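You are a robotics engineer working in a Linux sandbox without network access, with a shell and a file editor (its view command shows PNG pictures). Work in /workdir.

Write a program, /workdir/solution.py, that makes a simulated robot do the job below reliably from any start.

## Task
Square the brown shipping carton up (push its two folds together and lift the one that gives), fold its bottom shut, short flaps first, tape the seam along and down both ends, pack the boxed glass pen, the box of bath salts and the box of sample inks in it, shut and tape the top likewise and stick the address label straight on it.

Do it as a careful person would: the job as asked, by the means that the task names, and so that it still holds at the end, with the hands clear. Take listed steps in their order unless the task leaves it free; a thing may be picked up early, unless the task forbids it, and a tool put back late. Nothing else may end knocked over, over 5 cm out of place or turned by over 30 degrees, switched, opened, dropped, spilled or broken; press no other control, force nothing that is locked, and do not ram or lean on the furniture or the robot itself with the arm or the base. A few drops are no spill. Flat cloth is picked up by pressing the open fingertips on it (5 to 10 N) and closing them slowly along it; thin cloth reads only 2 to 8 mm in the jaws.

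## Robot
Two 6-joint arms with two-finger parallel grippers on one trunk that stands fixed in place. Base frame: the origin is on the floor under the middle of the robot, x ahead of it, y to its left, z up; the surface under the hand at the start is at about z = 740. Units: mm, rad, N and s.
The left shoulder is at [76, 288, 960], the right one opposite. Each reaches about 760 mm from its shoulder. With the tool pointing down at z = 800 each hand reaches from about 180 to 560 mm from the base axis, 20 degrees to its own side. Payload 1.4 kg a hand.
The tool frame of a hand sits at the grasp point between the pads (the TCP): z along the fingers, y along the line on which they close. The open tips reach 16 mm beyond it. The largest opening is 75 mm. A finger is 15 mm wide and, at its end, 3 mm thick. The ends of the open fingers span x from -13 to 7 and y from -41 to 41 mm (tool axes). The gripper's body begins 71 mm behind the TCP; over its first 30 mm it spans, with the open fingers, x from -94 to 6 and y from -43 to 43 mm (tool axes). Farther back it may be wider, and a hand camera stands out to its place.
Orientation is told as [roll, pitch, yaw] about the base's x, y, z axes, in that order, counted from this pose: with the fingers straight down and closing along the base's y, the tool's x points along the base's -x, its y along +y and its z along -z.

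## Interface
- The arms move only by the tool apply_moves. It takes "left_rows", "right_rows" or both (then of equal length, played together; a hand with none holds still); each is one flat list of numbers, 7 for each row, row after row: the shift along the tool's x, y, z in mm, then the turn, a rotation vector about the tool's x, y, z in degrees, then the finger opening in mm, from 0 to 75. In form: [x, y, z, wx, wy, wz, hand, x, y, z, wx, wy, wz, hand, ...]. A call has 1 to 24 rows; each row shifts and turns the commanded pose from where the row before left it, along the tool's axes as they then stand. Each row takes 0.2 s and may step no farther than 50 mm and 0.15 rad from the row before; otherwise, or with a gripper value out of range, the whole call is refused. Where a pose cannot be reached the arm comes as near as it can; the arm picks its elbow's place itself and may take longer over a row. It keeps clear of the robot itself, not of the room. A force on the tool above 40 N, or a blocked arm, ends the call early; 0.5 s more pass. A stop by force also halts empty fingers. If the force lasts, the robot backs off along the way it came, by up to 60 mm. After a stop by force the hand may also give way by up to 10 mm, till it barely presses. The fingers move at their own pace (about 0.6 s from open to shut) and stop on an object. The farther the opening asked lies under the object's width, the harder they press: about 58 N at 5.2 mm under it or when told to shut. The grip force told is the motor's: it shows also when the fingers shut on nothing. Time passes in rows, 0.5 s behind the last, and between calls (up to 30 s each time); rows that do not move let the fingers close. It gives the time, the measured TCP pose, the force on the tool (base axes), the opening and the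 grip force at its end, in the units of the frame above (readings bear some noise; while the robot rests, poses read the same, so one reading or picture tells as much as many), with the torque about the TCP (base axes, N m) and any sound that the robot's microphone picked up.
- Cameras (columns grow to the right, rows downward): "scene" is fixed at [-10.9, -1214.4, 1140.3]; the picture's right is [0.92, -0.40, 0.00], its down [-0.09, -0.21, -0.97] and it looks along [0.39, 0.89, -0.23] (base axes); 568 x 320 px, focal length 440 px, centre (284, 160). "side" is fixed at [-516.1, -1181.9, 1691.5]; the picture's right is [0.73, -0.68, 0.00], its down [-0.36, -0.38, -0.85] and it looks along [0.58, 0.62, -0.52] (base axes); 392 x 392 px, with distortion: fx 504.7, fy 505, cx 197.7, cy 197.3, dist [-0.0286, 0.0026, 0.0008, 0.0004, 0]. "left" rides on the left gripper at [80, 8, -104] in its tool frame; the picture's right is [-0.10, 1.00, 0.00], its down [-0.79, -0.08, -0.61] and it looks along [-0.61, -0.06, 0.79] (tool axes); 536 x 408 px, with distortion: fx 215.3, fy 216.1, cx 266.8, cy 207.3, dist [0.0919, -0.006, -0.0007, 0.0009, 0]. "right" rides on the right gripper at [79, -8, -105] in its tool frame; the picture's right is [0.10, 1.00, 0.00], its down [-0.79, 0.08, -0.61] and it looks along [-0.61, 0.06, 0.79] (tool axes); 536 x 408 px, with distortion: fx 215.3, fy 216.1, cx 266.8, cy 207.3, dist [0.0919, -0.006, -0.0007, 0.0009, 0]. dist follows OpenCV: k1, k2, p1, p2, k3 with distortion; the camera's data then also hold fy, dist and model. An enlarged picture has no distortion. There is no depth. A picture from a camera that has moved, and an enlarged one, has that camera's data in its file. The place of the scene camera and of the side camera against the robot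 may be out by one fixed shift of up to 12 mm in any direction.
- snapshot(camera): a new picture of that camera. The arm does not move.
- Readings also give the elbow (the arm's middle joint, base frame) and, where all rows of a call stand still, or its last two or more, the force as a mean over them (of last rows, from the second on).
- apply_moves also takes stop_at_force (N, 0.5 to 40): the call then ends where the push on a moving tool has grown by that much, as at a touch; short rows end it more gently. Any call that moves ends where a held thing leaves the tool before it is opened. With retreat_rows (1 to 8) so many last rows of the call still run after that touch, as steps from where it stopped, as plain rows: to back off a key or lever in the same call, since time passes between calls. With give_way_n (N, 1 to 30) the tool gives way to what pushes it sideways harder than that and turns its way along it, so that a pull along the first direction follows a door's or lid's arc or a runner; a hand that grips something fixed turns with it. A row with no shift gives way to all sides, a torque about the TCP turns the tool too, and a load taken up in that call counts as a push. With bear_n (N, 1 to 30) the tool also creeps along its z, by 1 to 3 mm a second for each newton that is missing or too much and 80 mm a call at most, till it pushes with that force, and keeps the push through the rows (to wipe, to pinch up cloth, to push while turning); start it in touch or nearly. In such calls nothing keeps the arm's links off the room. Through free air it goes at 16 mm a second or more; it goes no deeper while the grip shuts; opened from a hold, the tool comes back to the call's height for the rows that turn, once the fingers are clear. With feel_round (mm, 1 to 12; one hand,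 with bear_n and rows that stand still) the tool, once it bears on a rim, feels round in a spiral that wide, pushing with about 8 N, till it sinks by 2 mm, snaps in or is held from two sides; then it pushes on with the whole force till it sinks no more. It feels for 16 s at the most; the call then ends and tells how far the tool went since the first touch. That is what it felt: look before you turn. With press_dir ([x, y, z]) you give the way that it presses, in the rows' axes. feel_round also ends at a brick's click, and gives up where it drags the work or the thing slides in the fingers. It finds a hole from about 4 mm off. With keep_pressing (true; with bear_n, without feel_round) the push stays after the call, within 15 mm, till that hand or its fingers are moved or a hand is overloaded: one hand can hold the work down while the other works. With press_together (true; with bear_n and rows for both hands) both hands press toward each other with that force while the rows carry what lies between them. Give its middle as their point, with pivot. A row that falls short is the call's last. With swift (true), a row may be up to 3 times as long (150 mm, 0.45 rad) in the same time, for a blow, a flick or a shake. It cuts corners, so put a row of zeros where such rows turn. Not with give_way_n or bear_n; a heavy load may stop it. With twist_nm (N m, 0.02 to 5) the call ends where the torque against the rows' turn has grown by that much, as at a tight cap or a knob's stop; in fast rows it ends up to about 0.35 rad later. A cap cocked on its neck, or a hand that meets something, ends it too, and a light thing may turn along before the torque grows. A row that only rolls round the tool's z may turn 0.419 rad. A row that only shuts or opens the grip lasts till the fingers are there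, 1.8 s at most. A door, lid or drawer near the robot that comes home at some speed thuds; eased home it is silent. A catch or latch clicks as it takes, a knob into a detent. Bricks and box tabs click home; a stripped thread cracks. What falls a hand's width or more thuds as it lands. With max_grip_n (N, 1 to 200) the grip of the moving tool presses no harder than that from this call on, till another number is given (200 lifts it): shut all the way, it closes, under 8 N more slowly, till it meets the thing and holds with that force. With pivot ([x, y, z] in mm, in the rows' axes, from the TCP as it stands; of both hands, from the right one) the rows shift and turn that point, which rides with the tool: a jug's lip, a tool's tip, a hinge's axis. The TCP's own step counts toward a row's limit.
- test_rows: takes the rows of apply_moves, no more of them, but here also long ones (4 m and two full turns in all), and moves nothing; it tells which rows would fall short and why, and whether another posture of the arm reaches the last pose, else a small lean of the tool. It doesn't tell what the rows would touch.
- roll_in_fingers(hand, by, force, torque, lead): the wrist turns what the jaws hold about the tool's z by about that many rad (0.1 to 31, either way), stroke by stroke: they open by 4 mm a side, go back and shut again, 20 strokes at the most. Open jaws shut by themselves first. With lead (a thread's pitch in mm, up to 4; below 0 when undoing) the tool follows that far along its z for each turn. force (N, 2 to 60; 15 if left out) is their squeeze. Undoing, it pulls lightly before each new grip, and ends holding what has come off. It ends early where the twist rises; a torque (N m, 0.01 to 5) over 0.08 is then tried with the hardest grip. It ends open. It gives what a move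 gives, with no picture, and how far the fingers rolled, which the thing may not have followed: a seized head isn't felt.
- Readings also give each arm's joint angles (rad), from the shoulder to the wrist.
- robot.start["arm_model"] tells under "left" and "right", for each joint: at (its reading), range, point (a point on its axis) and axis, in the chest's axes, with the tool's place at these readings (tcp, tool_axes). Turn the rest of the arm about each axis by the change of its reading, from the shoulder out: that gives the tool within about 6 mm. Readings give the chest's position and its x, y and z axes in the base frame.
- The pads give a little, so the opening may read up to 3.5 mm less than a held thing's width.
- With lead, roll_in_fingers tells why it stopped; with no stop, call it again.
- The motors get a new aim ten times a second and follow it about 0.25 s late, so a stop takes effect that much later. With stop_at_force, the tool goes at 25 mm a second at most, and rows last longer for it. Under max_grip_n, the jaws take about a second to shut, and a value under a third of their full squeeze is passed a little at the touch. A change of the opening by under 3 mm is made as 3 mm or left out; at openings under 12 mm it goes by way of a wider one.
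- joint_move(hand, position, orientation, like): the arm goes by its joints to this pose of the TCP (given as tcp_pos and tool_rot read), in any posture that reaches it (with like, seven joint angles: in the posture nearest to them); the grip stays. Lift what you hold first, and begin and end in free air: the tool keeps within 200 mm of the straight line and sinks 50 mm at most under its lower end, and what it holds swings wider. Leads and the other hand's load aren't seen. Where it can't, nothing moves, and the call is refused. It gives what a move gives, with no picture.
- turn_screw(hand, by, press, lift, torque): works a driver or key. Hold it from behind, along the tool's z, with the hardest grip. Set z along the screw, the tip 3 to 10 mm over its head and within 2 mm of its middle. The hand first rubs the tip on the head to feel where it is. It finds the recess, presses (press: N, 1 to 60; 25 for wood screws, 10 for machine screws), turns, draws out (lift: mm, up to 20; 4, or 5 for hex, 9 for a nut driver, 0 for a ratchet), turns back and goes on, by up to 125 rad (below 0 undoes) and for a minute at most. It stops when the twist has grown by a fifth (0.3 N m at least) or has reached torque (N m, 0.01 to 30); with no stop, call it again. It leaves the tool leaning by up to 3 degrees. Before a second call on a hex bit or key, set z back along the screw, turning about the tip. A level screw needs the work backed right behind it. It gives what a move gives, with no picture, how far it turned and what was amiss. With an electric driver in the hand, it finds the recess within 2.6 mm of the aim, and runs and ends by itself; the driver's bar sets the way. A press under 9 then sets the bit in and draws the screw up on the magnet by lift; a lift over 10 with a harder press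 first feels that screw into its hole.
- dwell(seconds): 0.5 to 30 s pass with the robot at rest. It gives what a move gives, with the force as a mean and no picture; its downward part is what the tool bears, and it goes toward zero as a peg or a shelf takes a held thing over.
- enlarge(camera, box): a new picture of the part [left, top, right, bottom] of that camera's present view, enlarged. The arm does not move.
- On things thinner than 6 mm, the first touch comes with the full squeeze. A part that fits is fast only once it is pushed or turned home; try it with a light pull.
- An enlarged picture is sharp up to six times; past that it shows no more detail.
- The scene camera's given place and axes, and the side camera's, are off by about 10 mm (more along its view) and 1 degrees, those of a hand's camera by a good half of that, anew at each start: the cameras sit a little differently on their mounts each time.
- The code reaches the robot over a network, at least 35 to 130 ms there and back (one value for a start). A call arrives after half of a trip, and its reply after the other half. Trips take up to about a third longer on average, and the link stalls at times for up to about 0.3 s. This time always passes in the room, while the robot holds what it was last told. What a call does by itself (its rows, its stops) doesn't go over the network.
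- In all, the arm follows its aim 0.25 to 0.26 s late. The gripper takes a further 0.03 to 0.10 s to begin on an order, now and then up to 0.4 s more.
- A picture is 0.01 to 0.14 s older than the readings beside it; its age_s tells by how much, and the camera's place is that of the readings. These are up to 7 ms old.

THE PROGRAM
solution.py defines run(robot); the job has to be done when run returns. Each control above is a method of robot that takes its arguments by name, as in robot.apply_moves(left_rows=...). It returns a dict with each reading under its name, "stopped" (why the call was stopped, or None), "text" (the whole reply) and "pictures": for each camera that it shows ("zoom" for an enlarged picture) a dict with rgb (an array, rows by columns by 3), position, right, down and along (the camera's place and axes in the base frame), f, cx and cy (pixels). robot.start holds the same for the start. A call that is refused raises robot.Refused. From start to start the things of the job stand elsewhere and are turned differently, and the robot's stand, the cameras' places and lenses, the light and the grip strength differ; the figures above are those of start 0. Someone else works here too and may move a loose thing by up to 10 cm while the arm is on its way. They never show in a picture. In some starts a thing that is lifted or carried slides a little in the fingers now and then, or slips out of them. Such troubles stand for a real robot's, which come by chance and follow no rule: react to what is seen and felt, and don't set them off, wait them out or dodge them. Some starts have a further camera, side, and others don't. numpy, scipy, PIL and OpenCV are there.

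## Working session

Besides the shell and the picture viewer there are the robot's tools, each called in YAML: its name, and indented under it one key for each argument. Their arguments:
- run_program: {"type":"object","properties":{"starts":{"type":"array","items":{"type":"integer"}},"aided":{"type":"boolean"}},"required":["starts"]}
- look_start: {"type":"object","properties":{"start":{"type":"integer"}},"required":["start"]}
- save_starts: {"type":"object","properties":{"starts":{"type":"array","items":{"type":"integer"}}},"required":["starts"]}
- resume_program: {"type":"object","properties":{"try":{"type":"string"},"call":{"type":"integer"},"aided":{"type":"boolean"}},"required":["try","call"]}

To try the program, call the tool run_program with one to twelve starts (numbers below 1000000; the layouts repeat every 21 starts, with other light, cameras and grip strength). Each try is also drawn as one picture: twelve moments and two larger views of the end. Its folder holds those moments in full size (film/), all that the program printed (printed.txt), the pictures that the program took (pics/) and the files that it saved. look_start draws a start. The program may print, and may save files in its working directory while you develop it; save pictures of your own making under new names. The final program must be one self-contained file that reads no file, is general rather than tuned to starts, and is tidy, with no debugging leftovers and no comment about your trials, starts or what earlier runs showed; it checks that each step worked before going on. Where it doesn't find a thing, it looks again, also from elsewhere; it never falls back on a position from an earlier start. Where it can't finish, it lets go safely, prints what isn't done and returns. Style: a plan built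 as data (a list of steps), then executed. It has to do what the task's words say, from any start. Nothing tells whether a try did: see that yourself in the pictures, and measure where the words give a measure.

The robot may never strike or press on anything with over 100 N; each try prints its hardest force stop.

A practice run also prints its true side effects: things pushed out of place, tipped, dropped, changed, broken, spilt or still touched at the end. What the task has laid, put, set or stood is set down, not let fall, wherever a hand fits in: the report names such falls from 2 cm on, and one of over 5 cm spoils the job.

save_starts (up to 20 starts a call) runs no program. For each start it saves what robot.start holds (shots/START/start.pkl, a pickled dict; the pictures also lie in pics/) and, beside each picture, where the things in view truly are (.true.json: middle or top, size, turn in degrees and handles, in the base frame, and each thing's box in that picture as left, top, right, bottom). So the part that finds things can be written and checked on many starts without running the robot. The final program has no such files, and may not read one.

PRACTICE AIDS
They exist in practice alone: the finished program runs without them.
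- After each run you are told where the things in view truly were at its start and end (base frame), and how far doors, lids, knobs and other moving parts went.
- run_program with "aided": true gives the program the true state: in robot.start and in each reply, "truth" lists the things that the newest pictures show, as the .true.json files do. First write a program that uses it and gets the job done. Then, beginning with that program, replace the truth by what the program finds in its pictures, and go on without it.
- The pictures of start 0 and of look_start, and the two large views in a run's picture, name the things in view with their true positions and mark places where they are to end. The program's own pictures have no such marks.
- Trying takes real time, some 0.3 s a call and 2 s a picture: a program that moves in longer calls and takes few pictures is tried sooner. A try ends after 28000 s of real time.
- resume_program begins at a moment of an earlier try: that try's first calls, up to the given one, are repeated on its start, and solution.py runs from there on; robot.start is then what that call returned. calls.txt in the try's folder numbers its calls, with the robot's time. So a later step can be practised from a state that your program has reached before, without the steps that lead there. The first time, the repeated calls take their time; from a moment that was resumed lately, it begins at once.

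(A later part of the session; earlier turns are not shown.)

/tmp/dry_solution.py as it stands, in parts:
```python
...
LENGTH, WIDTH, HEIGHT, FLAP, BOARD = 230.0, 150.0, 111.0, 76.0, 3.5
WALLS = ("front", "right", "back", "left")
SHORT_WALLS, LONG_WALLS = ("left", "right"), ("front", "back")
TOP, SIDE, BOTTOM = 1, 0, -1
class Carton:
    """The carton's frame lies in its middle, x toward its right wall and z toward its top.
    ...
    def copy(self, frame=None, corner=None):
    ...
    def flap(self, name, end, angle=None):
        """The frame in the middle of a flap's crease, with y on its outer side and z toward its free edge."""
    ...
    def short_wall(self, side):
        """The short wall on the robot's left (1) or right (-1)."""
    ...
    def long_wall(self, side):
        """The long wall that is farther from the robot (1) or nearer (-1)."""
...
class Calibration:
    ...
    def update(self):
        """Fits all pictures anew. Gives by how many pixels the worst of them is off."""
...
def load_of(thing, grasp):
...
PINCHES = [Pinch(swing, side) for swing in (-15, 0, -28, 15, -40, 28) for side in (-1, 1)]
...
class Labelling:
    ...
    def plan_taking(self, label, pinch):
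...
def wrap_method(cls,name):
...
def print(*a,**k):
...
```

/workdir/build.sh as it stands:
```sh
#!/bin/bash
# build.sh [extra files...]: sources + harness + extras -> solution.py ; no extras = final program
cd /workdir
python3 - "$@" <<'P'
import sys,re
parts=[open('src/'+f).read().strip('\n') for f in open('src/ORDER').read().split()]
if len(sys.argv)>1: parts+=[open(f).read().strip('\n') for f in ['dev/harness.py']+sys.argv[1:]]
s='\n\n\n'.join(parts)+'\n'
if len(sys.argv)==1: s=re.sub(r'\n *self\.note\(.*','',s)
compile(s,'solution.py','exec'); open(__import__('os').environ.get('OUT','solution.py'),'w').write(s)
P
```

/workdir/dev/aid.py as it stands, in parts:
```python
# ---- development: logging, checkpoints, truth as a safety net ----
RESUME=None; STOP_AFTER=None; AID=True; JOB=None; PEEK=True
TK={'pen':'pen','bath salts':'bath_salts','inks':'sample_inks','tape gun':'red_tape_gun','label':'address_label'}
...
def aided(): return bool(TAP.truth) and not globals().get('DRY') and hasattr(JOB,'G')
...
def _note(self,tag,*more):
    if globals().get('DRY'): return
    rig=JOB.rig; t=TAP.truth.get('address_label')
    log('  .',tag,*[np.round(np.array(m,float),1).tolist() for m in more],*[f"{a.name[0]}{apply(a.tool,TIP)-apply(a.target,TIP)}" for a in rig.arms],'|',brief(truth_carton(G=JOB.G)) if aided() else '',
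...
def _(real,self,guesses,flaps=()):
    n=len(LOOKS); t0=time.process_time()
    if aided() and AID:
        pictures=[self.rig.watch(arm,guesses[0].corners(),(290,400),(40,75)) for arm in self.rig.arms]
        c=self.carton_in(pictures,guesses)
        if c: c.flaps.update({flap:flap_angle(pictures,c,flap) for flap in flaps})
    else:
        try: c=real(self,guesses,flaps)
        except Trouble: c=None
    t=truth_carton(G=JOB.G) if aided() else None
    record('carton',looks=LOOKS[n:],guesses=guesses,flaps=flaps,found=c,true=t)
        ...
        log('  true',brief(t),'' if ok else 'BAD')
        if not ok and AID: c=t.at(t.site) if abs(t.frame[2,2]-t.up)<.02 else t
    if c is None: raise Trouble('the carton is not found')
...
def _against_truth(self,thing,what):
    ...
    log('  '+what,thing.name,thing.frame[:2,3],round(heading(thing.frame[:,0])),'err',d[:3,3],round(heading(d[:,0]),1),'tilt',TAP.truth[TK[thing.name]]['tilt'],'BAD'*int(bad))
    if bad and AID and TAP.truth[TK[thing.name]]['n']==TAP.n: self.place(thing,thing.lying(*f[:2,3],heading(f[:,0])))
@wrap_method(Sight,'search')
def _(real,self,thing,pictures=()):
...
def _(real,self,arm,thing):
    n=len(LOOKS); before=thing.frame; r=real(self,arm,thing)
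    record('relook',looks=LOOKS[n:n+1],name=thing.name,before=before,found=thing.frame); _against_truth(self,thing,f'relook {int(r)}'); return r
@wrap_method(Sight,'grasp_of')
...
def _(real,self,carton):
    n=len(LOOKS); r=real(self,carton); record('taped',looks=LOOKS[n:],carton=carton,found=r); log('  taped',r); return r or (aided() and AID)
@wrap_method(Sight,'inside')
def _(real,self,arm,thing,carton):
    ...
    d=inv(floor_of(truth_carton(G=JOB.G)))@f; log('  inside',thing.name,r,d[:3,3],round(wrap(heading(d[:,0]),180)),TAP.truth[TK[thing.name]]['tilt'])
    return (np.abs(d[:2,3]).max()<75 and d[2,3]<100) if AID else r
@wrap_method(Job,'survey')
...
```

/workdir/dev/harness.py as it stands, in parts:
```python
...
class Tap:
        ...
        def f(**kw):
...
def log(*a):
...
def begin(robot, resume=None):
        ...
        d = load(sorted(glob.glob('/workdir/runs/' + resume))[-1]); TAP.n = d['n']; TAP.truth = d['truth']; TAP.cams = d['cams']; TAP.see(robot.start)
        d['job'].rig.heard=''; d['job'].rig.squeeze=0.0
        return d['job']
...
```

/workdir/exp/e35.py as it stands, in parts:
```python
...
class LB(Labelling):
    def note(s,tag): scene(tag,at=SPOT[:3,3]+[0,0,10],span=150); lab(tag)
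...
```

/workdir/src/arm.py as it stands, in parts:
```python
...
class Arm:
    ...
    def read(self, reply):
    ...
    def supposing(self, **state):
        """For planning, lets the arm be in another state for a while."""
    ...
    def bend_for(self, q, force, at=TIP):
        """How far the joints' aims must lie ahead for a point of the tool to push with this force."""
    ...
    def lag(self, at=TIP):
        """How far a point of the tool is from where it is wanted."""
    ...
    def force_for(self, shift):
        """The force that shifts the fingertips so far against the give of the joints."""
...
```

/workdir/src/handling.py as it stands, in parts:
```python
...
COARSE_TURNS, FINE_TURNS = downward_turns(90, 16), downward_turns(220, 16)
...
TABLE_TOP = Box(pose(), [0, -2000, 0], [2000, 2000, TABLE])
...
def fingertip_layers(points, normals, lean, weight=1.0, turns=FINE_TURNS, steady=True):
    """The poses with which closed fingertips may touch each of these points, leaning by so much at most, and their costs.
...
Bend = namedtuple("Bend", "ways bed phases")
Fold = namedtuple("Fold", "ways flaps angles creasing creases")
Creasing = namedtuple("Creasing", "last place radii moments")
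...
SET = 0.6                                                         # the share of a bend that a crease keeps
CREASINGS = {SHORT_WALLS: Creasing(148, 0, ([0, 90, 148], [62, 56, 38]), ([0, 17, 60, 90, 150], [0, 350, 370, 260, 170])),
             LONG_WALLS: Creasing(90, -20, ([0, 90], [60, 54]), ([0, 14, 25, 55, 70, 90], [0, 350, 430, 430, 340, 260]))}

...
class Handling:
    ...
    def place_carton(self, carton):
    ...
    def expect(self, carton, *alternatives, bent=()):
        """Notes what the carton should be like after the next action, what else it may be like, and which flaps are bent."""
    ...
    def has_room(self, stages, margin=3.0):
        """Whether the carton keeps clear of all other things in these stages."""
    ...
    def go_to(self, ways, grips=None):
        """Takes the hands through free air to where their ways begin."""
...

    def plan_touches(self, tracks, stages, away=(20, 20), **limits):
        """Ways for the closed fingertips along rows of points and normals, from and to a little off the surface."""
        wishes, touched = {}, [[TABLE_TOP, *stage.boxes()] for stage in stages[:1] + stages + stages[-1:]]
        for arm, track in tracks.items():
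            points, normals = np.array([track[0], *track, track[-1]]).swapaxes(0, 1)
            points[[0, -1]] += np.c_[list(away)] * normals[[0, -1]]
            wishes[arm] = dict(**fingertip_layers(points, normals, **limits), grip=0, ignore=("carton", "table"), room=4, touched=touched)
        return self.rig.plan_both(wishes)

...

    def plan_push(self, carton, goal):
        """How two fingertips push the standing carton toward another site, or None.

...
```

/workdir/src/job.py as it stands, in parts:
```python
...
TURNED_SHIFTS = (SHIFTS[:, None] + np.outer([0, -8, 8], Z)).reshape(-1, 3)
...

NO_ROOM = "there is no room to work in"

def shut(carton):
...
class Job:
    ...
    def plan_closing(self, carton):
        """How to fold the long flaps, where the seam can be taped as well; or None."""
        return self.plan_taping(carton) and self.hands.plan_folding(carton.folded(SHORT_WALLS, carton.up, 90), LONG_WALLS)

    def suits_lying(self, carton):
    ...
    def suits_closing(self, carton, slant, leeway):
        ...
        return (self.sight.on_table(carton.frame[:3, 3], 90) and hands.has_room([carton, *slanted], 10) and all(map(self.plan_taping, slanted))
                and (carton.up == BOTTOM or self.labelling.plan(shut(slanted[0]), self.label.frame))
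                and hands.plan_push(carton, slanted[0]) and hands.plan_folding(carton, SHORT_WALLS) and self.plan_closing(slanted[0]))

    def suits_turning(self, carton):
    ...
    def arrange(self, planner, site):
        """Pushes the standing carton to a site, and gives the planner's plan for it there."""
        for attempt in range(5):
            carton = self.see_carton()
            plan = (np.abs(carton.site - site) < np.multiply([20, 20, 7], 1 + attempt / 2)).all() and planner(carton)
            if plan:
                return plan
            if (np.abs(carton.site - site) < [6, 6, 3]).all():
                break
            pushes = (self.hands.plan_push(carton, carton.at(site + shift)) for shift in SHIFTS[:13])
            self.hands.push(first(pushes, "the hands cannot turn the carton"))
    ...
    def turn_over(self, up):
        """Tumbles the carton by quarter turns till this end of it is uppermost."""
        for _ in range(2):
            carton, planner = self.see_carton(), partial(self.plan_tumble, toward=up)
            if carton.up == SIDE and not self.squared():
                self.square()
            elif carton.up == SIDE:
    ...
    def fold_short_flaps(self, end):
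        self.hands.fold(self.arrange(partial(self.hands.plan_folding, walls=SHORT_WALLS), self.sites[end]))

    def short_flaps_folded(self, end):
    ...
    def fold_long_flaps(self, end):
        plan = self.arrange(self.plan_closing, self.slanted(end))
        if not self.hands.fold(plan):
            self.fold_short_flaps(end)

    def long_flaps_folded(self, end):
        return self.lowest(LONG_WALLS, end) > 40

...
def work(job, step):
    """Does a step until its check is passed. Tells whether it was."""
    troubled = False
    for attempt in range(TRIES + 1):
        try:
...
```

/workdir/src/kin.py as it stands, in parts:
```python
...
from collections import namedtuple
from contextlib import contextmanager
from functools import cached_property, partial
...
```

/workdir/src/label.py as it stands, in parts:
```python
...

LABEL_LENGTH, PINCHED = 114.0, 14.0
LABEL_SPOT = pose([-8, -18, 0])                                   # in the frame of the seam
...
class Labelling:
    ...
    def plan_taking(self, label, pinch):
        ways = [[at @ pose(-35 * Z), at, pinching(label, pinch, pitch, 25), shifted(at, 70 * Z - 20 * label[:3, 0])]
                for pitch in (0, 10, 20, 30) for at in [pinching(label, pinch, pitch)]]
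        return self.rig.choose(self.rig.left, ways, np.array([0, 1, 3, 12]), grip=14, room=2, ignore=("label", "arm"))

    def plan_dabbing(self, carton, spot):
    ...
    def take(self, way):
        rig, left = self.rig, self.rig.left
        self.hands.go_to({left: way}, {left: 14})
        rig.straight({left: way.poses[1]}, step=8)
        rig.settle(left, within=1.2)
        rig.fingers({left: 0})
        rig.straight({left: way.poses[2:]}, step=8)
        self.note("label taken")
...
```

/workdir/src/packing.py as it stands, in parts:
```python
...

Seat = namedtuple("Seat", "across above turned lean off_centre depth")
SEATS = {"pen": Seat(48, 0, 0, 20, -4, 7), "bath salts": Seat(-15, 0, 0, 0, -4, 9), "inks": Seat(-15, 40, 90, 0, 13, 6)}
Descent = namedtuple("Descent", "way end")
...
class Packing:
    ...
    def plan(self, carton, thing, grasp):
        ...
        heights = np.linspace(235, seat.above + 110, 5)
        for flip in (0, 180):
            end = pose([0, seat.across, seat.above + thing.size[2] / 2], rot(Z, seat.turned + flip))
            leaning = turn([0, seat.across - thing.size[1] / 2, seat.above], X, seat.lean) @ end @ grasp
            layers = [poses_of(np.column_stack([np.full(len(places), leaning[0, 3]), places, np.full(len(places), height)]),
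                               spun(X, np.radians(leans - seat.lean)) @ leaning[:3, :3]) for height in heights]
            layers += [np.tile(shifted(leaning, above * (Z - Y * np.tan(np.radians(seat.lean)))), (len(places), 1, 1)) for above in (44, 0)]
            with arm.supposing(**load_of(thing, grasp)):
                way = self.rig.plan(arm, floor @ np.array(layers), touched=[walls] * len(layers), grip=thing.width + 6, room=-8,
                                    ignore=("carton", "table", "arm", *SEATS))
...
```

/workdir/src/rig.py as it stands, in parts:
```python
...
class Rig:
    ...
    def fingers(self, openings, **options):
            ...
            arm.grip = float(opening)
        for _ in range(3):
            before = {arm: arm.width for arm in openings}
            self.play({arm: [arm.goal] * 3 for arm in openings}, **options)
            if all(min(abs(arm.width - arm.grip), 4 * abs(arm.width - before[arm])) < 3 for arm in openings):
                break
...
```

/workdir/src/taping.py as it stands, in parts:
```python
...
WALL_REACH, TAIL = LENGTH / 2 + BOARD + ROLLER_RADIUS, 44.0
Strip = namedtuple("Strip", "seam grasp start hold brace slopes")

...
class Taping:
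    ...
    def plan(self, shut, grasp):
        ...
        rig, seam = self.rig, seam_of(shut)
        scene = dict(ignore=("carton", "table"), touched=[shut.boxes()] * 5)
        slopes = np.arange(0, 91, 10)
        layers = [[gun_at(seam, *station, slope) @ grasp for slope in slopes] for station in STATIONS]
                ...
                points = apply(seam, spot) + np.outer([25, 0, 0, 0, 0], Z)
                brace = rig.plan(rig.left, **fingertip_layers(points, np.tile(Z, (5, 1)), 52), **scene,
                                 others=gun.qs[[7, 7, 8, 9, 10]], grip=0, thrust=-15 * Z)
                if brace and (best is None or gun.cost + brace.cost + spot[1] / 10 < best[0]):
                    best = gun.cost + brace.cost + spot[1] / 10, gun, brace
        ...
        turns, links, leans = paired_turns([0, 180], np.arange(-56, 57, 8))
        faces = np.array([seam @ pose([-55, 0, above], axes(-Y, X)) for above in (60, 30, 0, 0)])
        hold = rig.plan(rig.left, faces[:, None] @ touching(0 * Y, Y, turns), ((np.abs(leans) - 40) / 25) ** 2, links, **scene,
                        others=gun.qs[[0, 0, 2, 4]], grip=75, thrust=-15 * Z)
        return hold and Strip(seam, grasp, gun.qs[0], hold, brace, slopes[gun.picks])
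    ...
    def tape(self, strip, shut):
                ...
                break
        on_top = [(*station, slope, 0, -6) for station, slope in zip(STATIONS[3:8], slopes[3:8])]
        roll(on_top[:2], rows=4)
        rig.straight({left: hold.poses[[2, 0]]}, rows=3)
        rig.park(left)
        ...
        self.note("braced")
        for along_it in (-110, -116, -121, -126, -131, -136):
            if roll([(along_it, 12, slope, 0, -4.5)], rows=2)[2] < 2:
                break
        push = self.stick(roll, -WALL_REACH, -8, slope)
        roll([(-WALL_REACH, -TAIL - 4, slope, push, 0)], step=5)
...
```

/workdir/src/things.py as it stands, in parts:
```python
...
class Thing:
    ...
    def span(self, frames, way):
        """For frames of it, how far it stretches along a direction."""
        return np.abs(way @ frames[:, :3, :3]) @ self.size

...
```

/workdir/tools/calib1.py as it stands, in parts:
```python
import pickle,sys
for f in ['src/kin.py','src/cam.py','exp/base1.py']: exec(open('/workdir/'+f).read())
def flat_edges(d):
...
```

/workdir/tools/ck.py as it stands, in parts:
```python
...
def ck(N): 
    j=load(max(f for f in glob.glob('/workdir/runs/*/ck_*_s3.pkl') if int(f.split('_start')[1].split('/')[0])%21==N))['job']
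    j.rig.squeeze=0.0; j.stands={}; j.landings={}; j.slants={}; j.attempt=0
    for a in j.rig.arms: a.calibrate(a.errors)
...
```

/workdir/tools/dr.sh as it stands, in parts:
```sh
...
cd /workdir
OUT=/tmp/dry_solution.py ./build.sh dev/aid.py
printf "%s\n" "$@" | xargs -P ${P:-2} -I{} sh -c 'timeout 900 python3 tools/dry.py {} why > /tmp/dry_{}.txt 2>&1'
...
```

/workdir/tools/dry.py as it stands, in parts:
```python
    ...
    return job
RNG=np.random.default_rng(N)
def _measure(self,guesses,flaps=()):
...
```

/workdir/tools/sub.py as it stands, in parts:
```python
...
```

```bash
cd /workdir && python3 - <<'E'
exec(open('/workdir/tools/sub.py').read())
sub('src/kin.py',("import contextmanager","import contextmanager, suppress"))
s=open('src/handling.py').read()
i=s.index("    def plan_push(self")
new='''    def bear(self, plan, place, extras, share=1.0):
        """Takes the fingertips to a place on their ways, counted in stages, with a share of their pushes and of some extras."""
        k = min(int(place), len(plan.stages) - 2)
        forces = {arm: share * ([k + 1 - place, place - k] @ plan.pushes[arm][k:k + 2] + extras[arm]) for arm in extras}
        self.rig.straight({arm: blend(way.poses[k + 1], way.poses[k + 2], place - k) for arm, way in plan.ways.items()}, forces, rows=2)

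    def work_along(self, plan, parts, within, hold=0):
        """Takes the fingertips through the stages in so many steps each, pushing as hard as it takes to keep within so many mm of
        their ways, but never lifting the carton. Gives the place that they have got to and the extras to their pushes."""
        self.go_to(plan.ways)
        extras, last = {arm: np.zeros(3) for arm in plan.ways}, len(plan.stages) - 1
        for place in [*np.linspace(0, last, int(last * parts) + 1), *[last] * hold]:
            for _ in range(4):
                self.bear(plan, place, extras)
                lags = {arm: np.minimum(arm.lag(), [99, 99, 99 * (arm.thrust[2] < 0.5)]) for arm in extras}
                extras = {arm: np.clip(extra + 0.6 * arm.force_for(lags[arm]), -9, [9, 9, extra[2] - arm.thrust[2] + 0.8]) for arm, extra in extras.items()}
                worst = max(map(np.linalg.norm, lags.values()))
                self.note("borne", place, *(arm.thrust for arm in extras))
                if worst < within * (0.57 if place == last else 1):
                    break
            if worst > 14:
                return place - 0.01, extras
            if place == last and hold:
                self.rig.call("dwell", seconds=2)
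        return last, extras

    def plan_push(self, carton, goal):
        """How two fingertips push the standing carton toward another site, or None.

        They slide on its walls. So they either shove it crosswise by a long wall, or move it lengthwise and turn it by its short walls."""
        turning = goal.site[2] - carton.site[2]
        midway = seam_of(carton.at((carton.site + goal.site) / 2))
        lengthwise, crosswise, _ = (goal.site - carton.site) * [1, 1, 0] @ midway[:3, :3]
        normal, lever = -np.sign(crosswise) * Y, np.clip(140 * turning / (abs(lengthwise) + 1), -45, 45)
        shove = (abs(crosswise) / 6, crosswise * midway[:3, 1] + np.clip(turning, -abs(crosswise) / 2, abs(crosswise) / 2) * Z,
                 {arm: ((WIDTH / 2 + BOARD) * normal - 70 * arm.side * X, normal) for arm in self.rig.arms})
        twirl = (max(abs(lengthwise) / 6, abs(turning) / 3), lengthwise * midway[:3, 0] + turning * Z,
                 {arm: (-arm.side * ((LENGTH / 2 + BOARD) * X + lever * Y), -arm.side * X) for arm in self.rig.arms})
        for need, move, touches in sorted([shove, twirl], key=lambda choice: -choice[0]):
            stages = [carton] + [carton.copy(frame) for frame in line([carton.frame, carton.at(carton.site + move).frame], 30, 12)]
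            tracks = {arm: [(apply(seam, point - 42 * Z), seam[:3, :3] @ normal) for seam in map(seam_of, stages)] for arm, (point, normal) in touches.items()}
            ways = need >= 1 and self.has_room(stages[1:]) and self.plan_touches(tracks, stages, [(20, 0), (16, 0), (30, 130)], lean=70, weight=2,
                                                                               turns=COARSE_TURNS, steady=False)
            if ways:
                return Press(ways, stages, {arm: np.zeros((len(stages), 3)) for arm in ways})
        return None

    def push(self, plan):
        self.expect(plan.stages[-1])
        place, _ = self.work_along(plan, 2, 4.5)
        self.note("pushed")
        self.rig.obstacles["carton"] = self.carton.boxes() + plan.stages[-1].boxes()
        offs = {arm: way.poses[int(place) + 1][:3, 3] - way.poses[-3, :3, 3] for arm, way in plan.ways.items()}
        self.rig.straight({arm: pose(offs[arm]) @ way.poses[-2:] for arm, way in plan.ways.items()})

    def plan_folding(self, carton, walls, alone=None):
        """How the closed fingertips fold the upper flaps of the short or the long walls, or None.

        Where the flap of one wall is folded alone, the other hand holds the opposite wall."""
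        creasing, end, folded = CREASINGS[walls], carton.up, [alone] if alone else walls
        start, last = min(*(carton.flaps[wall, end] for wall in folded), 80), 90 if alone else creasing.last
        angles = np.linspace(start, last, 2 + int((last - start) / 18))
        stages, tracks, pushes = [carton.folded(folded, end, angle) for angle in angles], {}, {}
        radii = np.interp(angles, *creasing.radii)
        forces = np.interp(angles, *creasing.moments) * np.minimum((angles - start) / (15 + 0.4 * start), 1) / radii
        for arm in self.rig.arms:
            wall = carton.short_wall(arm.side) if walls == SHORT_WALLS else carton.long_wall(arm.side)
            faces = np.array([carton.flap(wall, end, angle * (wall in folded)) for angle in angles])
            tracks[arm] = [(apply(face, [creasing.place * arm.side, BOARD / 2, radius if wall in folded else -16]), face[:3, 1]) for face, radius in zip(faces, radii)]
            pushes[arm] = -faces[:, :3, 1] * np.c_[forces if wall in folded else forces * np.cos(np.radians(angles))]
        ways = self.plan_touches(tracks, stages, [(14, 0), (0, 0)], lean=80, weight=4, turns=COARSE_TURNS, steady=False)
        return ways and Fold(Press(ways, stages, pushes), folded, angles, tracks)

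    def fold(self, plan, hold=3):
        """Folds flaps step by step, holds them for their creases to set, and lets them spring back. Tells whether they went all the way."""
        (press, walls, angles, tracks), end = plan, self.carton.up
        places = np.arange(len(angles))
        self.expect(self.carton.folded(walls, end, max(SET * angles[-1], angles[0])), bent=[(wall, end) for wall in walls])
        place, extras = self.work_along(press, 2.3, 7, hold)
        self.note("folded", place)
        resting = max(SET * np.interp(place, places, angles), angles[0])
        for back, share in zip(np.linspace(place, np.interp(resting - 6, angles, places), 5)[1:], (0.6, 0.3, 0.1, 0)):
            self.bear(press, back, extras, share)
        self.place_carton(self.carton.folded(walls, end, resting))
        self.rig.straight({arm: shifted(arm.target, 22 * unit(0.7 * Z + track[round(back)][1])) for arm, track in tracks.items()})
        return place == places[-1]
'''
open('src/handling.py','w').write(s[:i]+new)
sub('src/handling.py',
('''Fold = namedtuple("Fold", "ways flaps angles creasing creases")''','''Press = namedtuple("Press", "ways stages pushes")
Fold = namedtuple("Fold", "press walls angles tracks")'''),
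("([0, 17, 60, 90, 150], [0, 350, 370, 260, 170])","([17, 60, 90, 150], [350, 370, 260, 170])"),
("([0, 14, 25, 55, 70, 90], [0, 350, 430, 430, 340, 260])","([14, 25, 55, 70, 90], [350, 430, 430, 340, 260])"),
('''    def plan_touches(self, tracks, stages, away=(20, 20), **limits):
        """Ways for the closed fingertips along rows of points and normals, from and to a little off the surface."""
        wishes, touched = {}, [[TABLE_TOP, *stage.boxes()] for stage in stages[:1] + stages + stages[-1:]]
        for arm, track in tracks.items():
            points, normals = np.array([track[0], *track, track[-1]]).swapaxes(0, 1)
            points[[0, -1]] += np.c_[list(away)] * normals[[0, -1]]
''','''    def plan_touches(self, tracks, stages, away=((20, 0), (20, 0)), **limits):
        """Ways for the closed fingertips along rows of points and normals.

        They begin and end away from the surface: off it and above it by the first of these pairs, and by the others in turn."""
        rows = [0, *range(len(stages)), *[-1] * (len(away) - 1)]
        offs, heights = np.array([away[0], *[(0, 0)] * len(stages), *away[1:]]).T
        wishes, touched = {}, [[TABLE_TOP, *stages[row].boxes()] for row in rows]
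        for arm, track in tracks.items():
            points, normals = np.array(track)[rows].swapaxes(0, 1)
            points = points + offs[:, None] * normals + np.outer(heights, Z)
'''))
sub('src/job.py',
('''        return self.plan_taping(carton) and self.hands.plan_folding(carton.folded(SHORT_WALLS, carton.up, 90), LONG_WALLS)
''','''        return self.plan_taping(carton) and self.plan_folding(carton.folded(SHORT_WALLS, carton.up, 90), LONG_WALLS)

    def plan_folding(self, carton, walls):
        """How to fold two flaps further, or None.

        Folded together, fresh flaps shove the empty carton about, and unlike ones any carton: these are creased one at a time."""
        lower, higher = sorted(walls, key=lambda wall: carton.flaps[wall, carton.up])
        low, high = carton.flaps[lower, carton.up], carton.flaps[higher, carton.up]
        alone = low < CREASED and (carton.up == BOTTOM or high > low + 15)
        return self.hands.plan_folding(carton, walls, lower if alone else None)

    def suits_folding(self, carton, walls):
        """Whether the hands can fold two flaps from the start to the end."""
        stages = [carton, carton.folded(walls[:1], BOTTOM, 54), carton.folded(walls, BOTTOM, 54)] if carton.up == BOTTOM else [carton]
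        return all(self.plan_folding(stage, walls) for stage in stages)
'''),
('''                and (carton.up == BOTTOM or self.labelling.plan(shut(slanted[0]), self.label.frame))
                and hands.plan_push(carton, slanted[0]) and hands.plan_folding(carton, SHORT_WALLS) and self.plan_closing(slanted[0]))
''','''                and hands.plan_push(carton, slanted[0]) and self.suits_folding(carton, SHORT_WALLS)
                and self.suits_folding(slanted[0].folded(SHORT_WALLS, carton.up, 90), LONG_WALLS))
'''),
('''NO_ROOM = "there''','''CREASED = 40                                                      # the angle from which a flap counts as creased
NO_ROOM = "there'''),
('''        """Pushes the standing carton to a site, and gives the planner's plan for it there."""
        for attempt in range(5):
            carton = self.see_carton()
            plan = (np.abs(carton.site - site) < np.multiply([20, 20, 7], 1 + attempt / 2)).all() and planner(carton)
            if plan:
                return plan
            if (np.abs(carton.site - site) < [6, 6, 3]).all():
                break
''','''        """Pushes the standing carton to a site, or near it to where the planner has a plan for it, and gives that plan."""
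        def suits(site):
            return self.sight.on_table(site * [1, 1, 0], 80) and self.hands.has_room([carton.at(site)]) and planner(carton.at(site))

        for attempt in range(7):
            carton = self.see_carton()
            near = (np.abs(carton.site - site) < np.multiply([20, 20, 7], 1 + attempt / 3)).all()
            plan = near and planner(carton)
            if plan:
                return plan
            if near or not suits(site):
                site = roomiest(site + TURNED_SHIFTS[:120], suits, (8, 0))
'''),
('''        self.hands.fold(self.arrange(partial(self.hands.plan_folding, walls=SHORT_WALLS), self.sites[end]))
''','''        for _ in range(3):
            if not self.short_flaps_folded(end):
                self.hands.fold(self.arrange(partial(self.plan_folding, walls=SHORT_WALLS), self.sites[end]))
'''),
('''        plan = self.arrange(self.plan_closing, self.slanted(end))
        if not self.hands.fold(plan):
            self.fold_short_flaps(end)
''','''        for _ in range(2):
            if not self.long_flaps_folded(end) and not self.hands.fold(self.arrange(self.plan_closing, self.slanted(end))):
                self.hands.fold(self.arrange(partial(self.plan_folding, walls=SHORT_WALLS), self.sites[end]))
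'''),
("self.lowest(LONG_WALLS, end) > 40","self.lowest(LONG_WALLS, end) > CREASED"),
("""    troubled = False
    for attempt""","""    troubled, job.rig.wariness = False, 0.0
    for attempt"""))
sub('src/taping.py',
('''        scene = dict(ignore=("carton", "table"), touched=[shut.boxes()] * 5)
''','''        scene = dict(ignore=("carton", "table"), touched=[shut.boxes()] * 5, thrust=-15 * Z)
'''),
('''                brace = rig.plan(rig.left, **fingertip_layers(points, np.tile(Z, (5, 1)), 52), **scene,
                                 others=gun.qs[[7, 7, 8, 9, 10]], grip=0, thrust=-15 * Z)
''','''                with rig.right.supposing(push=rig.right.bend_for(gun.qs[7], -5 * Z - DRAG * seam[:3, 0], apply(inv(grasp), ROLLER))):
                    brace = rig.plan(rig.left, **fingertip_layers(points, np.tile(Z, (5, 1)), 52), **scene, others=gun.qs[[7, 7, 8, 9, 10]], grip=0)
'''),
("for above in (60, 30, 0, 0)])","for above in (60, 30, 0, 0, 28)])"),
("others=gun.qs[[0, 0, 2, 4]], grip=75, thrust=-15 * Z)","others=gun.qs[[0, 0, 2, 4, 4]], grip=75)"),
('''Strip = namedtuple''','''DRAG = 2.5                                                        # N with which the running tape holds the gun back
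Strip = namedtuple'''),
("on_top = [(*station, slope, 0, -6)","on_top = [(*station, slope, -DRAG, -6)"),
("hold.poses[[2, 0]]}, rows=3)","hold.poses[3:]}, rows=3)"),
('''        for along_it in (-110, -116, -121, -126, -131, -136):
            if roll([(along_it, 12, slope, 0, -4.5)], rows=2)[2] < 2:
                break
''','''        if not any(roll([(along_it, 12, slope, -0.7 * DRAG, -4.5)], rows=2)[2] < 3 for along_it in range(-108, -160, -5)):
            raise Trouble("the roller does not go over the carton's edge")
'''))
sub('src/packing.py',
('''        for flip in (0, 180):
''','''        for flip, lean in product((0, 180), seat.leans):
'''),
("turn([0, seat.across - thing.size[1] / 2, seat.above], X, seat.lean)","turn([0, seat.across - thing.span(end, Y) / 2, seat.above], X, lean)"),
("leans - seat.lean","leans - lean"),("np.radians(seat.lean)","np.radians(lean)"),
("with arm.supposing(**load_of(thing, grasp)):","with arm.supposing(**load_of(thing, grasp), link_balls=arm.link_balls + [0, 0, 0, 11]):"),
("layers), touched=[walls]","layers), lean / 12, touched=[walls]"),
('"across above turned lean off','"across above turned leans off'),
('Seat(48, 0, 0, 20, -4, 7), "bath salts": Seat(-15, 0, 0, 0, -4, 9), "inks": Seat(-15, 40, 90, 0, 13, 6)','Seat(48, 0, 0, [20], -4, 7), "bath salts": Seat(-15, 0, 0, [0, 4, 8], -4, 9), "inks": Seat(-15, 40, 90, [0, 4], 13, 6)'))
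sub('src/things.py',("np.abs(way @ frames[:, :3, :3])","np.abs(way @ frames[..., :3, :3])"))
sub('src/label.py',
('''        ways = [[at @ pose(-35 * Z), at, pinching(label, pinch, pitch, 25), shifted(at, 70 * Z - 20 * label[:3, 0])]
                for pitch in (0, 10, 20, 30) for at in [pinching(label, pinch, pitch)]]
        return self.rig.choose(self.rig.left, ways, np.array([0, 1, 3, 12]), grip=14, room=2, ignore=("label", "arm"))
''','''        ways = [[shifted(at, -35 * unit(at[:3, 2] * [1, 1, 0])), at, pinching(label, pinch, pitch, 25), shifted(at, 70 * Z - 20 * label[:3, 0])]
                for pitch in (0, 10, 20, 30) for at in [shifted(pinching(label, pinch, pitch), -pitch / 10 * Z)]]
        return self.rig.choose(self.rig.left, ways, np.array([0, 1, 3, 12]), grip=GAPE, room=7, ignore=("label", "arm"))
'''),
("LABEL_LENGTH, PINCHED = 114.0, 14.0","LABEL_LENGTH, PINCHED, GAPE = 114.0, 14.0, 28.0"),
("{left: way}, {left: 14})","{left: way}, {left: GAPE})"),
('''        rig.settle(left, within=1.2)
        rig.fingers({left: 0})
''','''        if not rig.settle(left, within=1.2):
            rig.straight({left: way.poses[0]})
            raise Trouble("something keeps the fingers from the label")
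        rig.fingers({left: 0})
'''))
sub('dev/aid.py',
('''    if aided() and AID:
        pictures=[self.rig.watch(arm,guesses[0].corners(),(290,400),(40,75)) for arm in self.rig.arms]
        c=self.carton_in(pictures,guesses)
        if c: c.flaps.update({flap:flap_angle(pictures,c,flap) for flap in flaps})
    else:
        try: c=real(self,guesses,flaps)
        except Trouble: c=None
''','''    try: c=real(self,guesses,flaps)
    except Trouble: c=None
'''),
("if not ok and AID: c=","if c is None and AID and t.misfit<3: log('  AID'); c="),
("""    if bad and AID and TAP.truth[TK[thing.name]]['n']==TAP.n: self.place(thing,thing.lying(*f[:2,3],heading(f[:,0])))
""",""),
("log('  taped',r); return r or (aided() and AID)","log('  taped',r); return r"),
("    return (np.abs(d[:2,3]).max()<75 and d[2,3]<100) if AID else r","    return r"),
("""    if globals().get('DRY'): return
    rig=JOB.rig;""","""    if globals().get('DRY'): return
    rig=JOB.rig;"""),
("PEEK=True","PEEK=False"))
sub('dev/harness.py',("d['job'].rig.squeeze=0.0","d['job'].rig.squeeze=d['job'].rig.wariness=0.0; [vars(a).setdefault('adrift',False) for a in d['job'].rig.arms]"))
sub('tools/ck.py',("j.rig.squeeze=0.0;","j.rig.squeeze=j.rig.wariness=0.0;"))
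E
cat tools/dr.sh; P=1 tools/dr.sh 5 7
```

```text
#!/bin/bash
# dr.sh N... : dry runs of the current sources, P at a time, short report
cd /workdir
OUT=/tmp/dry_solution.py ./build.sh dev/aid.py
printf "%s\n" "$@" | xargs -P ${P:-2} -I{} sh -c 'timeout 900 python3 tools/dry.py {} why > /tmp/dry_{}.txt 2>&1'
for n in "$@"; do echo "[$n] $(grep -o "sites .*" /tmp/dry/$n/log.txt | tr -d ' ')"; uniq /tmp/dry_$n.txt | tail -${T:-5} | cut -c1-170; done
[5] sites{1:[450,-165,3],-1:[430,-170,3],0:[410.0,-200.0,3.0]}{1:40,-1:40}{1:[420.0,-165.0,11.0],-1:[430.0,-170.0,3.0]}[450-1653]
tape the bottom: the roller does not go over the carton's edge
tape the top: the roller does not go over the carton's edge
stick the label on: there is no room to work in
Done.
5 dry: robot s 1185 cpu s 137
[7] sites{1:[450,-165,3],-1:[430,-170,3],0:[395.0,-215.0,3.0]}{1:40,-1:40}{1:[405.0,-165.0,11.0],-1:[415.0,-170.0,3.0]}[450-1653]
tape the bottom: the roller does not go over the carton's edge
tape the top: the roller does not go over the carton's edge
Done.
7 dry: robot s 1284 cpu s 117
```

```bash
cd /workdir && python3 - <<'E'
exec(open('/workdir/tools/sub.py').read())
sub('tools/dry.py',("RNG=np.random","@wrap_method(Taping,'roll')\ndef _(real,self,*a,**k): r=real(self,*a,**k); return r-[0,0,15*(r[0]<-125)]\nRNG=np.random"))
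E
grep -A14 "STEP 20" /tmp/dry/5/log.txt | cut -c1-150 | head -20; cat tools/lib.py | head -12; cat > /tmp/a.py <<'E'
exec(open('/workdir/tools/ck.py').read())
import time
for N in map(int,sys.argv[1:]):
    j=ck(N)
    for k in list(j.goods)+['tape gun','carton']: j.rig.obstacles.pop(k)
    for a in j.rig.arms: a.goal=PARKED[a.name]
    c=Carton(np.eye(4)).folded(WALLS,BOTTOM,90).folded(WALLS,TOP,90); t0=time.time()
    print(N,'label',j.label.frame[:2,3].round(),round(heading(j.label.frame[:,0])),'table',j.sight.table[0,3].round())
    for x in (480,450,420,390,360):
        row=[]
        for yaw in (40,20,0):
            s=''
            for y in (-90,-120,-150,-180,-210,-240,-270):
                k=c.at([x,y,yaw],TOP)
                with j.rig.without(carton=k.boxes()):
                    s+='x' if not (j.sight.on_table(k.frame[:3,3],80) and j.hands.has_room([k])) else 't' if not any(j.labelling.plan_taking(j.label.frame,p) for p in PINCHES) else '#' if j.labelling.plan(k,j.label.frame) else '.'
            row.append(s)
        print('  ',x,*row)
    print('  ',round(time.time()-t0),'s')
E
(python3 /tmp/a.py 5 7 0 > /tmp/a1.txt &  python3 /tmp/a.py 2 10 6 > /tmp/a2.txt; wait); paste /tmp/a1.txt /tmp/a2.txt
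```

```text
702 1058s STEP 20 stick the label on
702 1058s   no plan left 4 layers: 0:-31['carton'] 1:-27['carton']
702 1058s   no plan left 4 layers: 0:-15['carton'] 1:-15['carton']
702 1058s   no plan left 4 layers: 0:-30['carton'] 1:-34['carton'] 2:-9['carton'] 3:3['carton']
702 1058s   no plan left 4 layers: 0:-26['carton'] 1:-35['carton'] 2:-19['carton']
702 1058s   no plan left 4 layers: 0:6['carton']
702 1058s   no plan left 4 layers: 0:-19['carton'] 1:-19['carton']
702 1058s   no plan left 4 layers: 0:-31['carton'] 1:-40['carton'] 2:-39['carton'] 3:-14['carton']
702 1058s   no plan left 4 layers: 0:reach(-15) 1:reach(-15) 2:reach(-15) 3:reach(-15)
702 1058s   no plan left 6 layers: 4:-1['touched']
702 1058s   no plan left 4 layers: 0:-19['carton'] 1:-19['carton']
702 1058s   no plan left 4 layers: 0:reach(-57) 1:reach(-4) 2:reach(-3) 3:reach(-36)
702 1058s   no plan left 4 layers: 0:reach(-15) 1:reach(-15) 2:reach(-15) 3:reach(-15)
702 1058s   no plan left 4 layers: 1:4['touched']
702 1058s   no plan left 4 layers: 1:4['touched']
import pickle,sys,glob,json,os
for _f in open('/workdir/src/ORDER').read().split(): exec(compile(open('/workdir/src/'+_f).read(),_f,'exec'))
exec(open('/workdir/dev/harness.py').read())
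class FakeRobot:
    class Refused(Exception): pass
    def __init__(s,n): s.start=pickle.load(open(f'/workdir/shots/{n}/start.pkl','rb'))
def truth_of(n):
    return {SHORT(t['name']):t for f in glob.glob(f'/workdir/shots/{n}/pics/*.true.json') for t in json.load(open(f))['things']}
def carton_of(t):
    if 'c' in t: return flat(*t['c']['centre'][:2],t['c']['yaw'])
    w=t.get('c_back_wall') or t['c_right_wall']; yaw=heading(-np.array(w['axis']))-90
    T=flat(*w['pivot'][:2],yaw); return T@pose([-265 if 'c_back_wall' in t else -115,0,0])
5 label [641. -73.] 9 table 278.0	2 label [494.  59.] -10 table 151.0
   480 xtt.... tttt... tttt...	   480 xxxxxxx xxxxxxx xx.....
   450 tt..... ttt.... ttt....	   450 xxxxxxx xx#.... xx.....
   420 ..##... tt.#... ttt....	   420 ####... xx##... xx#....
   390 .###... t.##... tt.....	   390 ####... ####... x###...
   360 xxxxxxx xxxxxxx xxxxxxx	   360 #####.. #####.. x####..
   7 s	   74 s
7 label [616. -28.] 0 table 278.0	10 label [497. 112.] -20 table 171.0
   480 x...... tt..... xxxx...	   480 ##..... x#..... x......
   450 .##.... t.#.... tt#....	   450 ###.... ###.... ###....
   420 ####... .###... t.##...	   420 ####... ####... ###....
   390 ####... #####.. .###...	   390 ####... ####... ####...
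   360 xxxxxxx xxxxxxx xxxxxxx	   360 #####.. #####.. #####..
   22 s	   152 s
0 label [531.  65.] 13 table 201.0	6 label [662. 168.] -24 table 292.0
   480 xxxxxxx xxxxxxx x......	   480 ##..... ##..... #......
   450 xxxxxxx xx..... x......	   450 ###.... ###.... ##.....
   420 ..##... ...#... x......	   420 ####... ####... ###....
   390 ..##... ...##.. .......	   390 ####... ####... ####...
   360 ..###.. ...##.. ....#..	   360 xxxxxxx xxxxxxx xxxxxxx
   16 s	   107 s
```

```bash
cd /workdir && python3 - <<'E'
exec(open('/workdir/tools/sub.py').read())
sub('src/job.py',
('''            return self.sight.on_table(site * [1, 1, 0], 80) and self.hands.has_room([carton.at(site)]) and planner(carton.at(site))
''','''            there = carton.at(site)
            with self.rig.without(carton=there.boxes()):
                return self.sight.on_table(there.frame[:3, 3], 80) and self.hands.has_room([there]) and planner(there)
'''),("TURNED_SHIFTS[:120]","TURNED_SHIFTS[:210]"))
E
tools/dr.sh 5 0; grep -c borne /tmp/dry/5/log.txt; grep "seen\|STEP" /tmp/dry/5/log.txt | cut -c1-110 | sed -n '14,60p'
```

```text
[5] sites{1:[450,-165,3],-1:[430,-170,3],0:[410.0,-200.0,3.0]}{1:40,-1:40}{1:[420.0,-165.0,11.0],-1:[430.0,-170.0,3.0]}[450-1653]
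Done.
5 dry: robot s 1216 cpu s 91
[0] sites{1:[405,-165,3],-1:[415,-170,3],0:[380.0,-230.0,3.0]}{1:40,-1:33}{1:[360.0,-210.0,3.0],-1:[415.0,-170.0,3.0]}[405-1653]
Done.
0 dry: robot s 1190 cpu s 110
0
193 286s   seen [419.2, -163.9, 1.6] up-1.00 c93.0 [0,0,0,54] [0,0,0,0]
227 334s   seen [416.7, -165.9, 0.5] up-1.00 c93.0 [0,54,0,54] [0,0,0,0]
260 375s   seen [418.9, -166.1, -0.4] up-1.00 c93.0 [0,89,0,89] [0,0,0,0]
260 375s STEP 11 fold the long flaps of the bottom
277 399s   seen [423.1, -169.8, 37.5] up-1.00 c93.0 [0,89,0,89] [0,0,0,0]
314 446s   seen [422.0, -173.7, 37.3] up-1.00 c93.0 [54,89,0,89] [0,0,0,0]
347 485s   seen [416.9, -173.6, 37.2] up-1.00 c93.0 [54,89,54,89] [0,0,0,0]
347 485s STEP 12 tape the bottom
401 578s   seen [415.7, -177.8, 36.6] up-1.00 c90.0 [90,90,90,90] [0,0,0,0]
409 585s STEP 13 stand the carton upright
424 607s   seen [410.5, -180.9, 3.3] up-1.00 c90.0 [90,90,90,90] [0,0,0,0]
439 643s   seen [415.6, -160.3, 12.1] up0.00 c90.0 [90,90,90,90] [0,0,0,0]
451 674s   seen [442.0, -163.9, 1.3] up1.00 c90.0 [90,90,90,90] [0,0,0,0]
451 674s STEP 14 pack the pen
479 727s STEP 15 pack the bath salts
483 731s   seen [442.1, -163.7, -1.6] up1.00 c90.0 [90,90,90,90] [0,0,0,0]
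510 784s STEP 16 pack the inks
514 790s   seen [441.2, -164.8, -0.2] up1.00 c90.0 [90,90,90,90] [0,0,0,0]
541 836s STEP 17 fold the short flaps of the top
545 840s   seen [436.5, -161.8, -1.8] up1.00 c90.0 [90,90,90,90] [0,0,0,0]
585 887s   seen [435.2, -165.2, 0.3] up1.00 c90.0 [90,90,90,90] [0,89,0,89]
585 887s STEP 18 fold the long flaps of the top
603 917s   seen [439.1, -160.1, 41.0] up1.00 c90.0 [90,90,90,90] [0,89,0,89]
637 959s   seen [442.5, -156.7, 40.1] up1.00 c90.0 [90,90,90,90] [54,89,54,89]
637 959s STEP 19 tape the top
692 1057s   seen [442.2, -151.3, 39.5] up1.00 c90.0 [90,90,90,90] [90,90,90,90]
700 1064s STEP 20 stick the label on
711 1079s   seen [452.9, -163.3, 40.9] up1.00 c90.0 [90,90,90,90] [90,90,90,90]
722 1093s   seen [444.7, -156.1, 40.4] up1.00 c90.0 [90,90,90,90] [90,90,90,90]
783 1190s   seen [445.1, -159.5, 41.7] up1.00 c90.0 [90,90,90,90] [90,90,90,90]
785 1193s STEP 21 set down what the hands hold
785 1193s STEP 22 put the tape gun back
798 1214s STEP 23 take the hands clear
```

```bash
cd /workdir && echo "RESUME='076_start6/ck_0191*'; STOP_AFTER=13" > exp/x.py && ./build.sh dev/aid.py exp/x.py
```

```text
(no output)
```

resume_program:
  try: "076_start6"
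  call: 191
  aided: true

```text
start 6: the program ran to its end; ended at 2026 s after 929 calls; force stops 0; side effects: none; picture: runs/078_start6/film.png
truly, at the start (base frame, mm): brown shipping carton middle [482.0, -117.0, 742.0], turned -86.0 degrees; boxed glass pen middle [393.0, 162.0, 756.0], turned -112.0 degrees; brown shipping carton inside top [432.0, -120.0, 818.0], turned -86.0 degrees; box of bath salts middle [511.0, 323.0, 760.0], turned -104.0 degrees; box of sample inks middle [547.0, 114.0, 762.0], turned -52.0 degrees; address label middle [663.0, 167.0, 815.0], turned -115.0 degrees; brown shipping carton left bottom flap middle [389.0, -83.0, 748.0], turned to 0.0 degrees (shut 90.0, open 0.0); brown shipping carton front bottom flap middle [388.0, -123.0, 742.0], turned to 0.0 degrees (shut 90.0, open 0.0); brown shipping carton left wall middle [479.0, -77.0, 748.0], turned to 2.0 degrees (shut 90.0, open 0.0); brown shipping carton back bottom flap middle [398.0, -273.0, 751.0], turned to 0.0 degrees (shut 90.0, open 0.0); brown shipping carton right bottom flap middle [405.0, -313.0, 744.0], turned to -0.0 degrees (shut 90.0, open 0.0); brown shipping carton back wall middle [492.0, -266.0, 751.0], turned to 178.0 degrees (shut 90.0, open 0.0); brown shipping carton left top flap middle [568.0, -71.0, 748.0], turned to 0.0 degrees (shut 90.0, open 0.0); label feeder middle [686.0, 156.0, 777.0], turned -115.0 degrees; brown shipping carton front top flap middle [575.0, -110.0, 742.0], turned to 0.0 degrees (shut 90.0, open 0.0); brown shipping carton right wall middle [495.0, -307.0, 744.0], turned to 2.0 degrees (shut 90.0, open 0.0)
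truly, at the end (base frame, mm): brown shipping carton middle [426.0, -134.0, 871.0], turned -49.0 degrees; boxed glass pen middle [361.0, 425.0, 756.0], turned -90.0 degrees; brown shipping carton inside top [483.0, -84.0, 921.0], turned -49.0 degrees; box of bath salts middle [511.0, 323.0, 760.0], turned -104.0 degrees; box of sample inks middle [628.0, 420.0, 762.0], turned -1.0 degrees; address label middle [663.0, 167.0, 815.0], turned -115.0 degrees; brown shipping carton left bottom flap middle [425.0, -30.0, 961.0], turned to 2.6 degrees (shut 90.0, open 0.0); brown shipping carton front bottom flap middle [425.0, -134.0, 965.0], turned to -0.3 degrees (shut 90.0, open 0.0); brown shipping carton right bottom flap middle [576.0, -205.0, 961.0], turned to 1.0 degrees (shut 90.0, open 0.0); brown shipping carton back bottom flap middle [575.0, -100.0, 965.0], turned to 0.6 degrees (shut 90.0, open 0.0); brown shipping carton left wall middle [424.0, -28.0, 871.0], turned to 61.2 degrees (shut 90.0, open 0.0); brown shipping carton right wall middle [576.0, -205.0, 871.0], turned to 61.2 degrees (shut 90.0, open 0.0); brown shipping carton back wall middle [575.0, -100.0, 871.0], turned to 118.8 degrees (shut 90.0, open 0.0); brown shipping carton front top flap middle [425.0, -135.0, 778.0], turned to -0.9 degrees (shut 90.0, open 0.0); brown shipping carton left top flap middle [424.0, -29.0, 782.0], turned to 0.5 degrees (shut 90.0, open 0.0); brown shipping carton right top flap middle [576.0, -205.0, 782.0], turned to 0.0 degrees (shut 90.0, open 0.0)
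truly, parts that move: brown shipping carton left bottom flap turns from 90 (shut) to 0 (open) degrees: 0 at the start, 0 to 15.7 on the way, 2.6 at the end; brown shipping carton front bottom flap turns from 90 (shut) to 0 (open) degrees: 0 at the start, -3.4 to 0 on the way, -0.3 at the end; brown shipping carton left wall turns from 90 (shut) to 0 (open) degrees: 2 at the start, 2 to 135 on the way, 61.2 at the end; brown shipping carton back bottom flap turns from 90 (shut) to 0 (open) degrees: 0 at the start, -1.9 to 0.6 on the way, 0.6 at the end; brown shipping carton right bottom flap turns from 90 (shut) to 0 (open) degrees: -0 at the start, -0 to 1.9 on the way, 1 at the end; brown shipping carton back wall turns from 90 (shut) to 0 (open) degrees: 178 at the start, 45 to 178 on the way, 118.8 at the end; brown shipping carton left top flap turns from 90 (shut) to 0 (open) degrees: 0 at the start, 0 to 0.5 on the way, 0.5 at the end; brown shipping carton front top flap turns from 90 (shut) to 0 (open) degrees: 0 at the start, -1.7 to 0.5 on the way, -0.9 at the end
fold the short flaps of the bottom: the carton does not come to where the hands can work on it
fold the short flaps of the bottom: the carton does not come to where the hands can work on it
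fold the short flaps of the bottom: the carton does not come to where the hands can work on it
fold the short flaps of the bottom: the carton does not come to where the hands can work on it
fold the short flaps of the bottom: the carton does not come to where the hands can work on it
stopped after step 10
```

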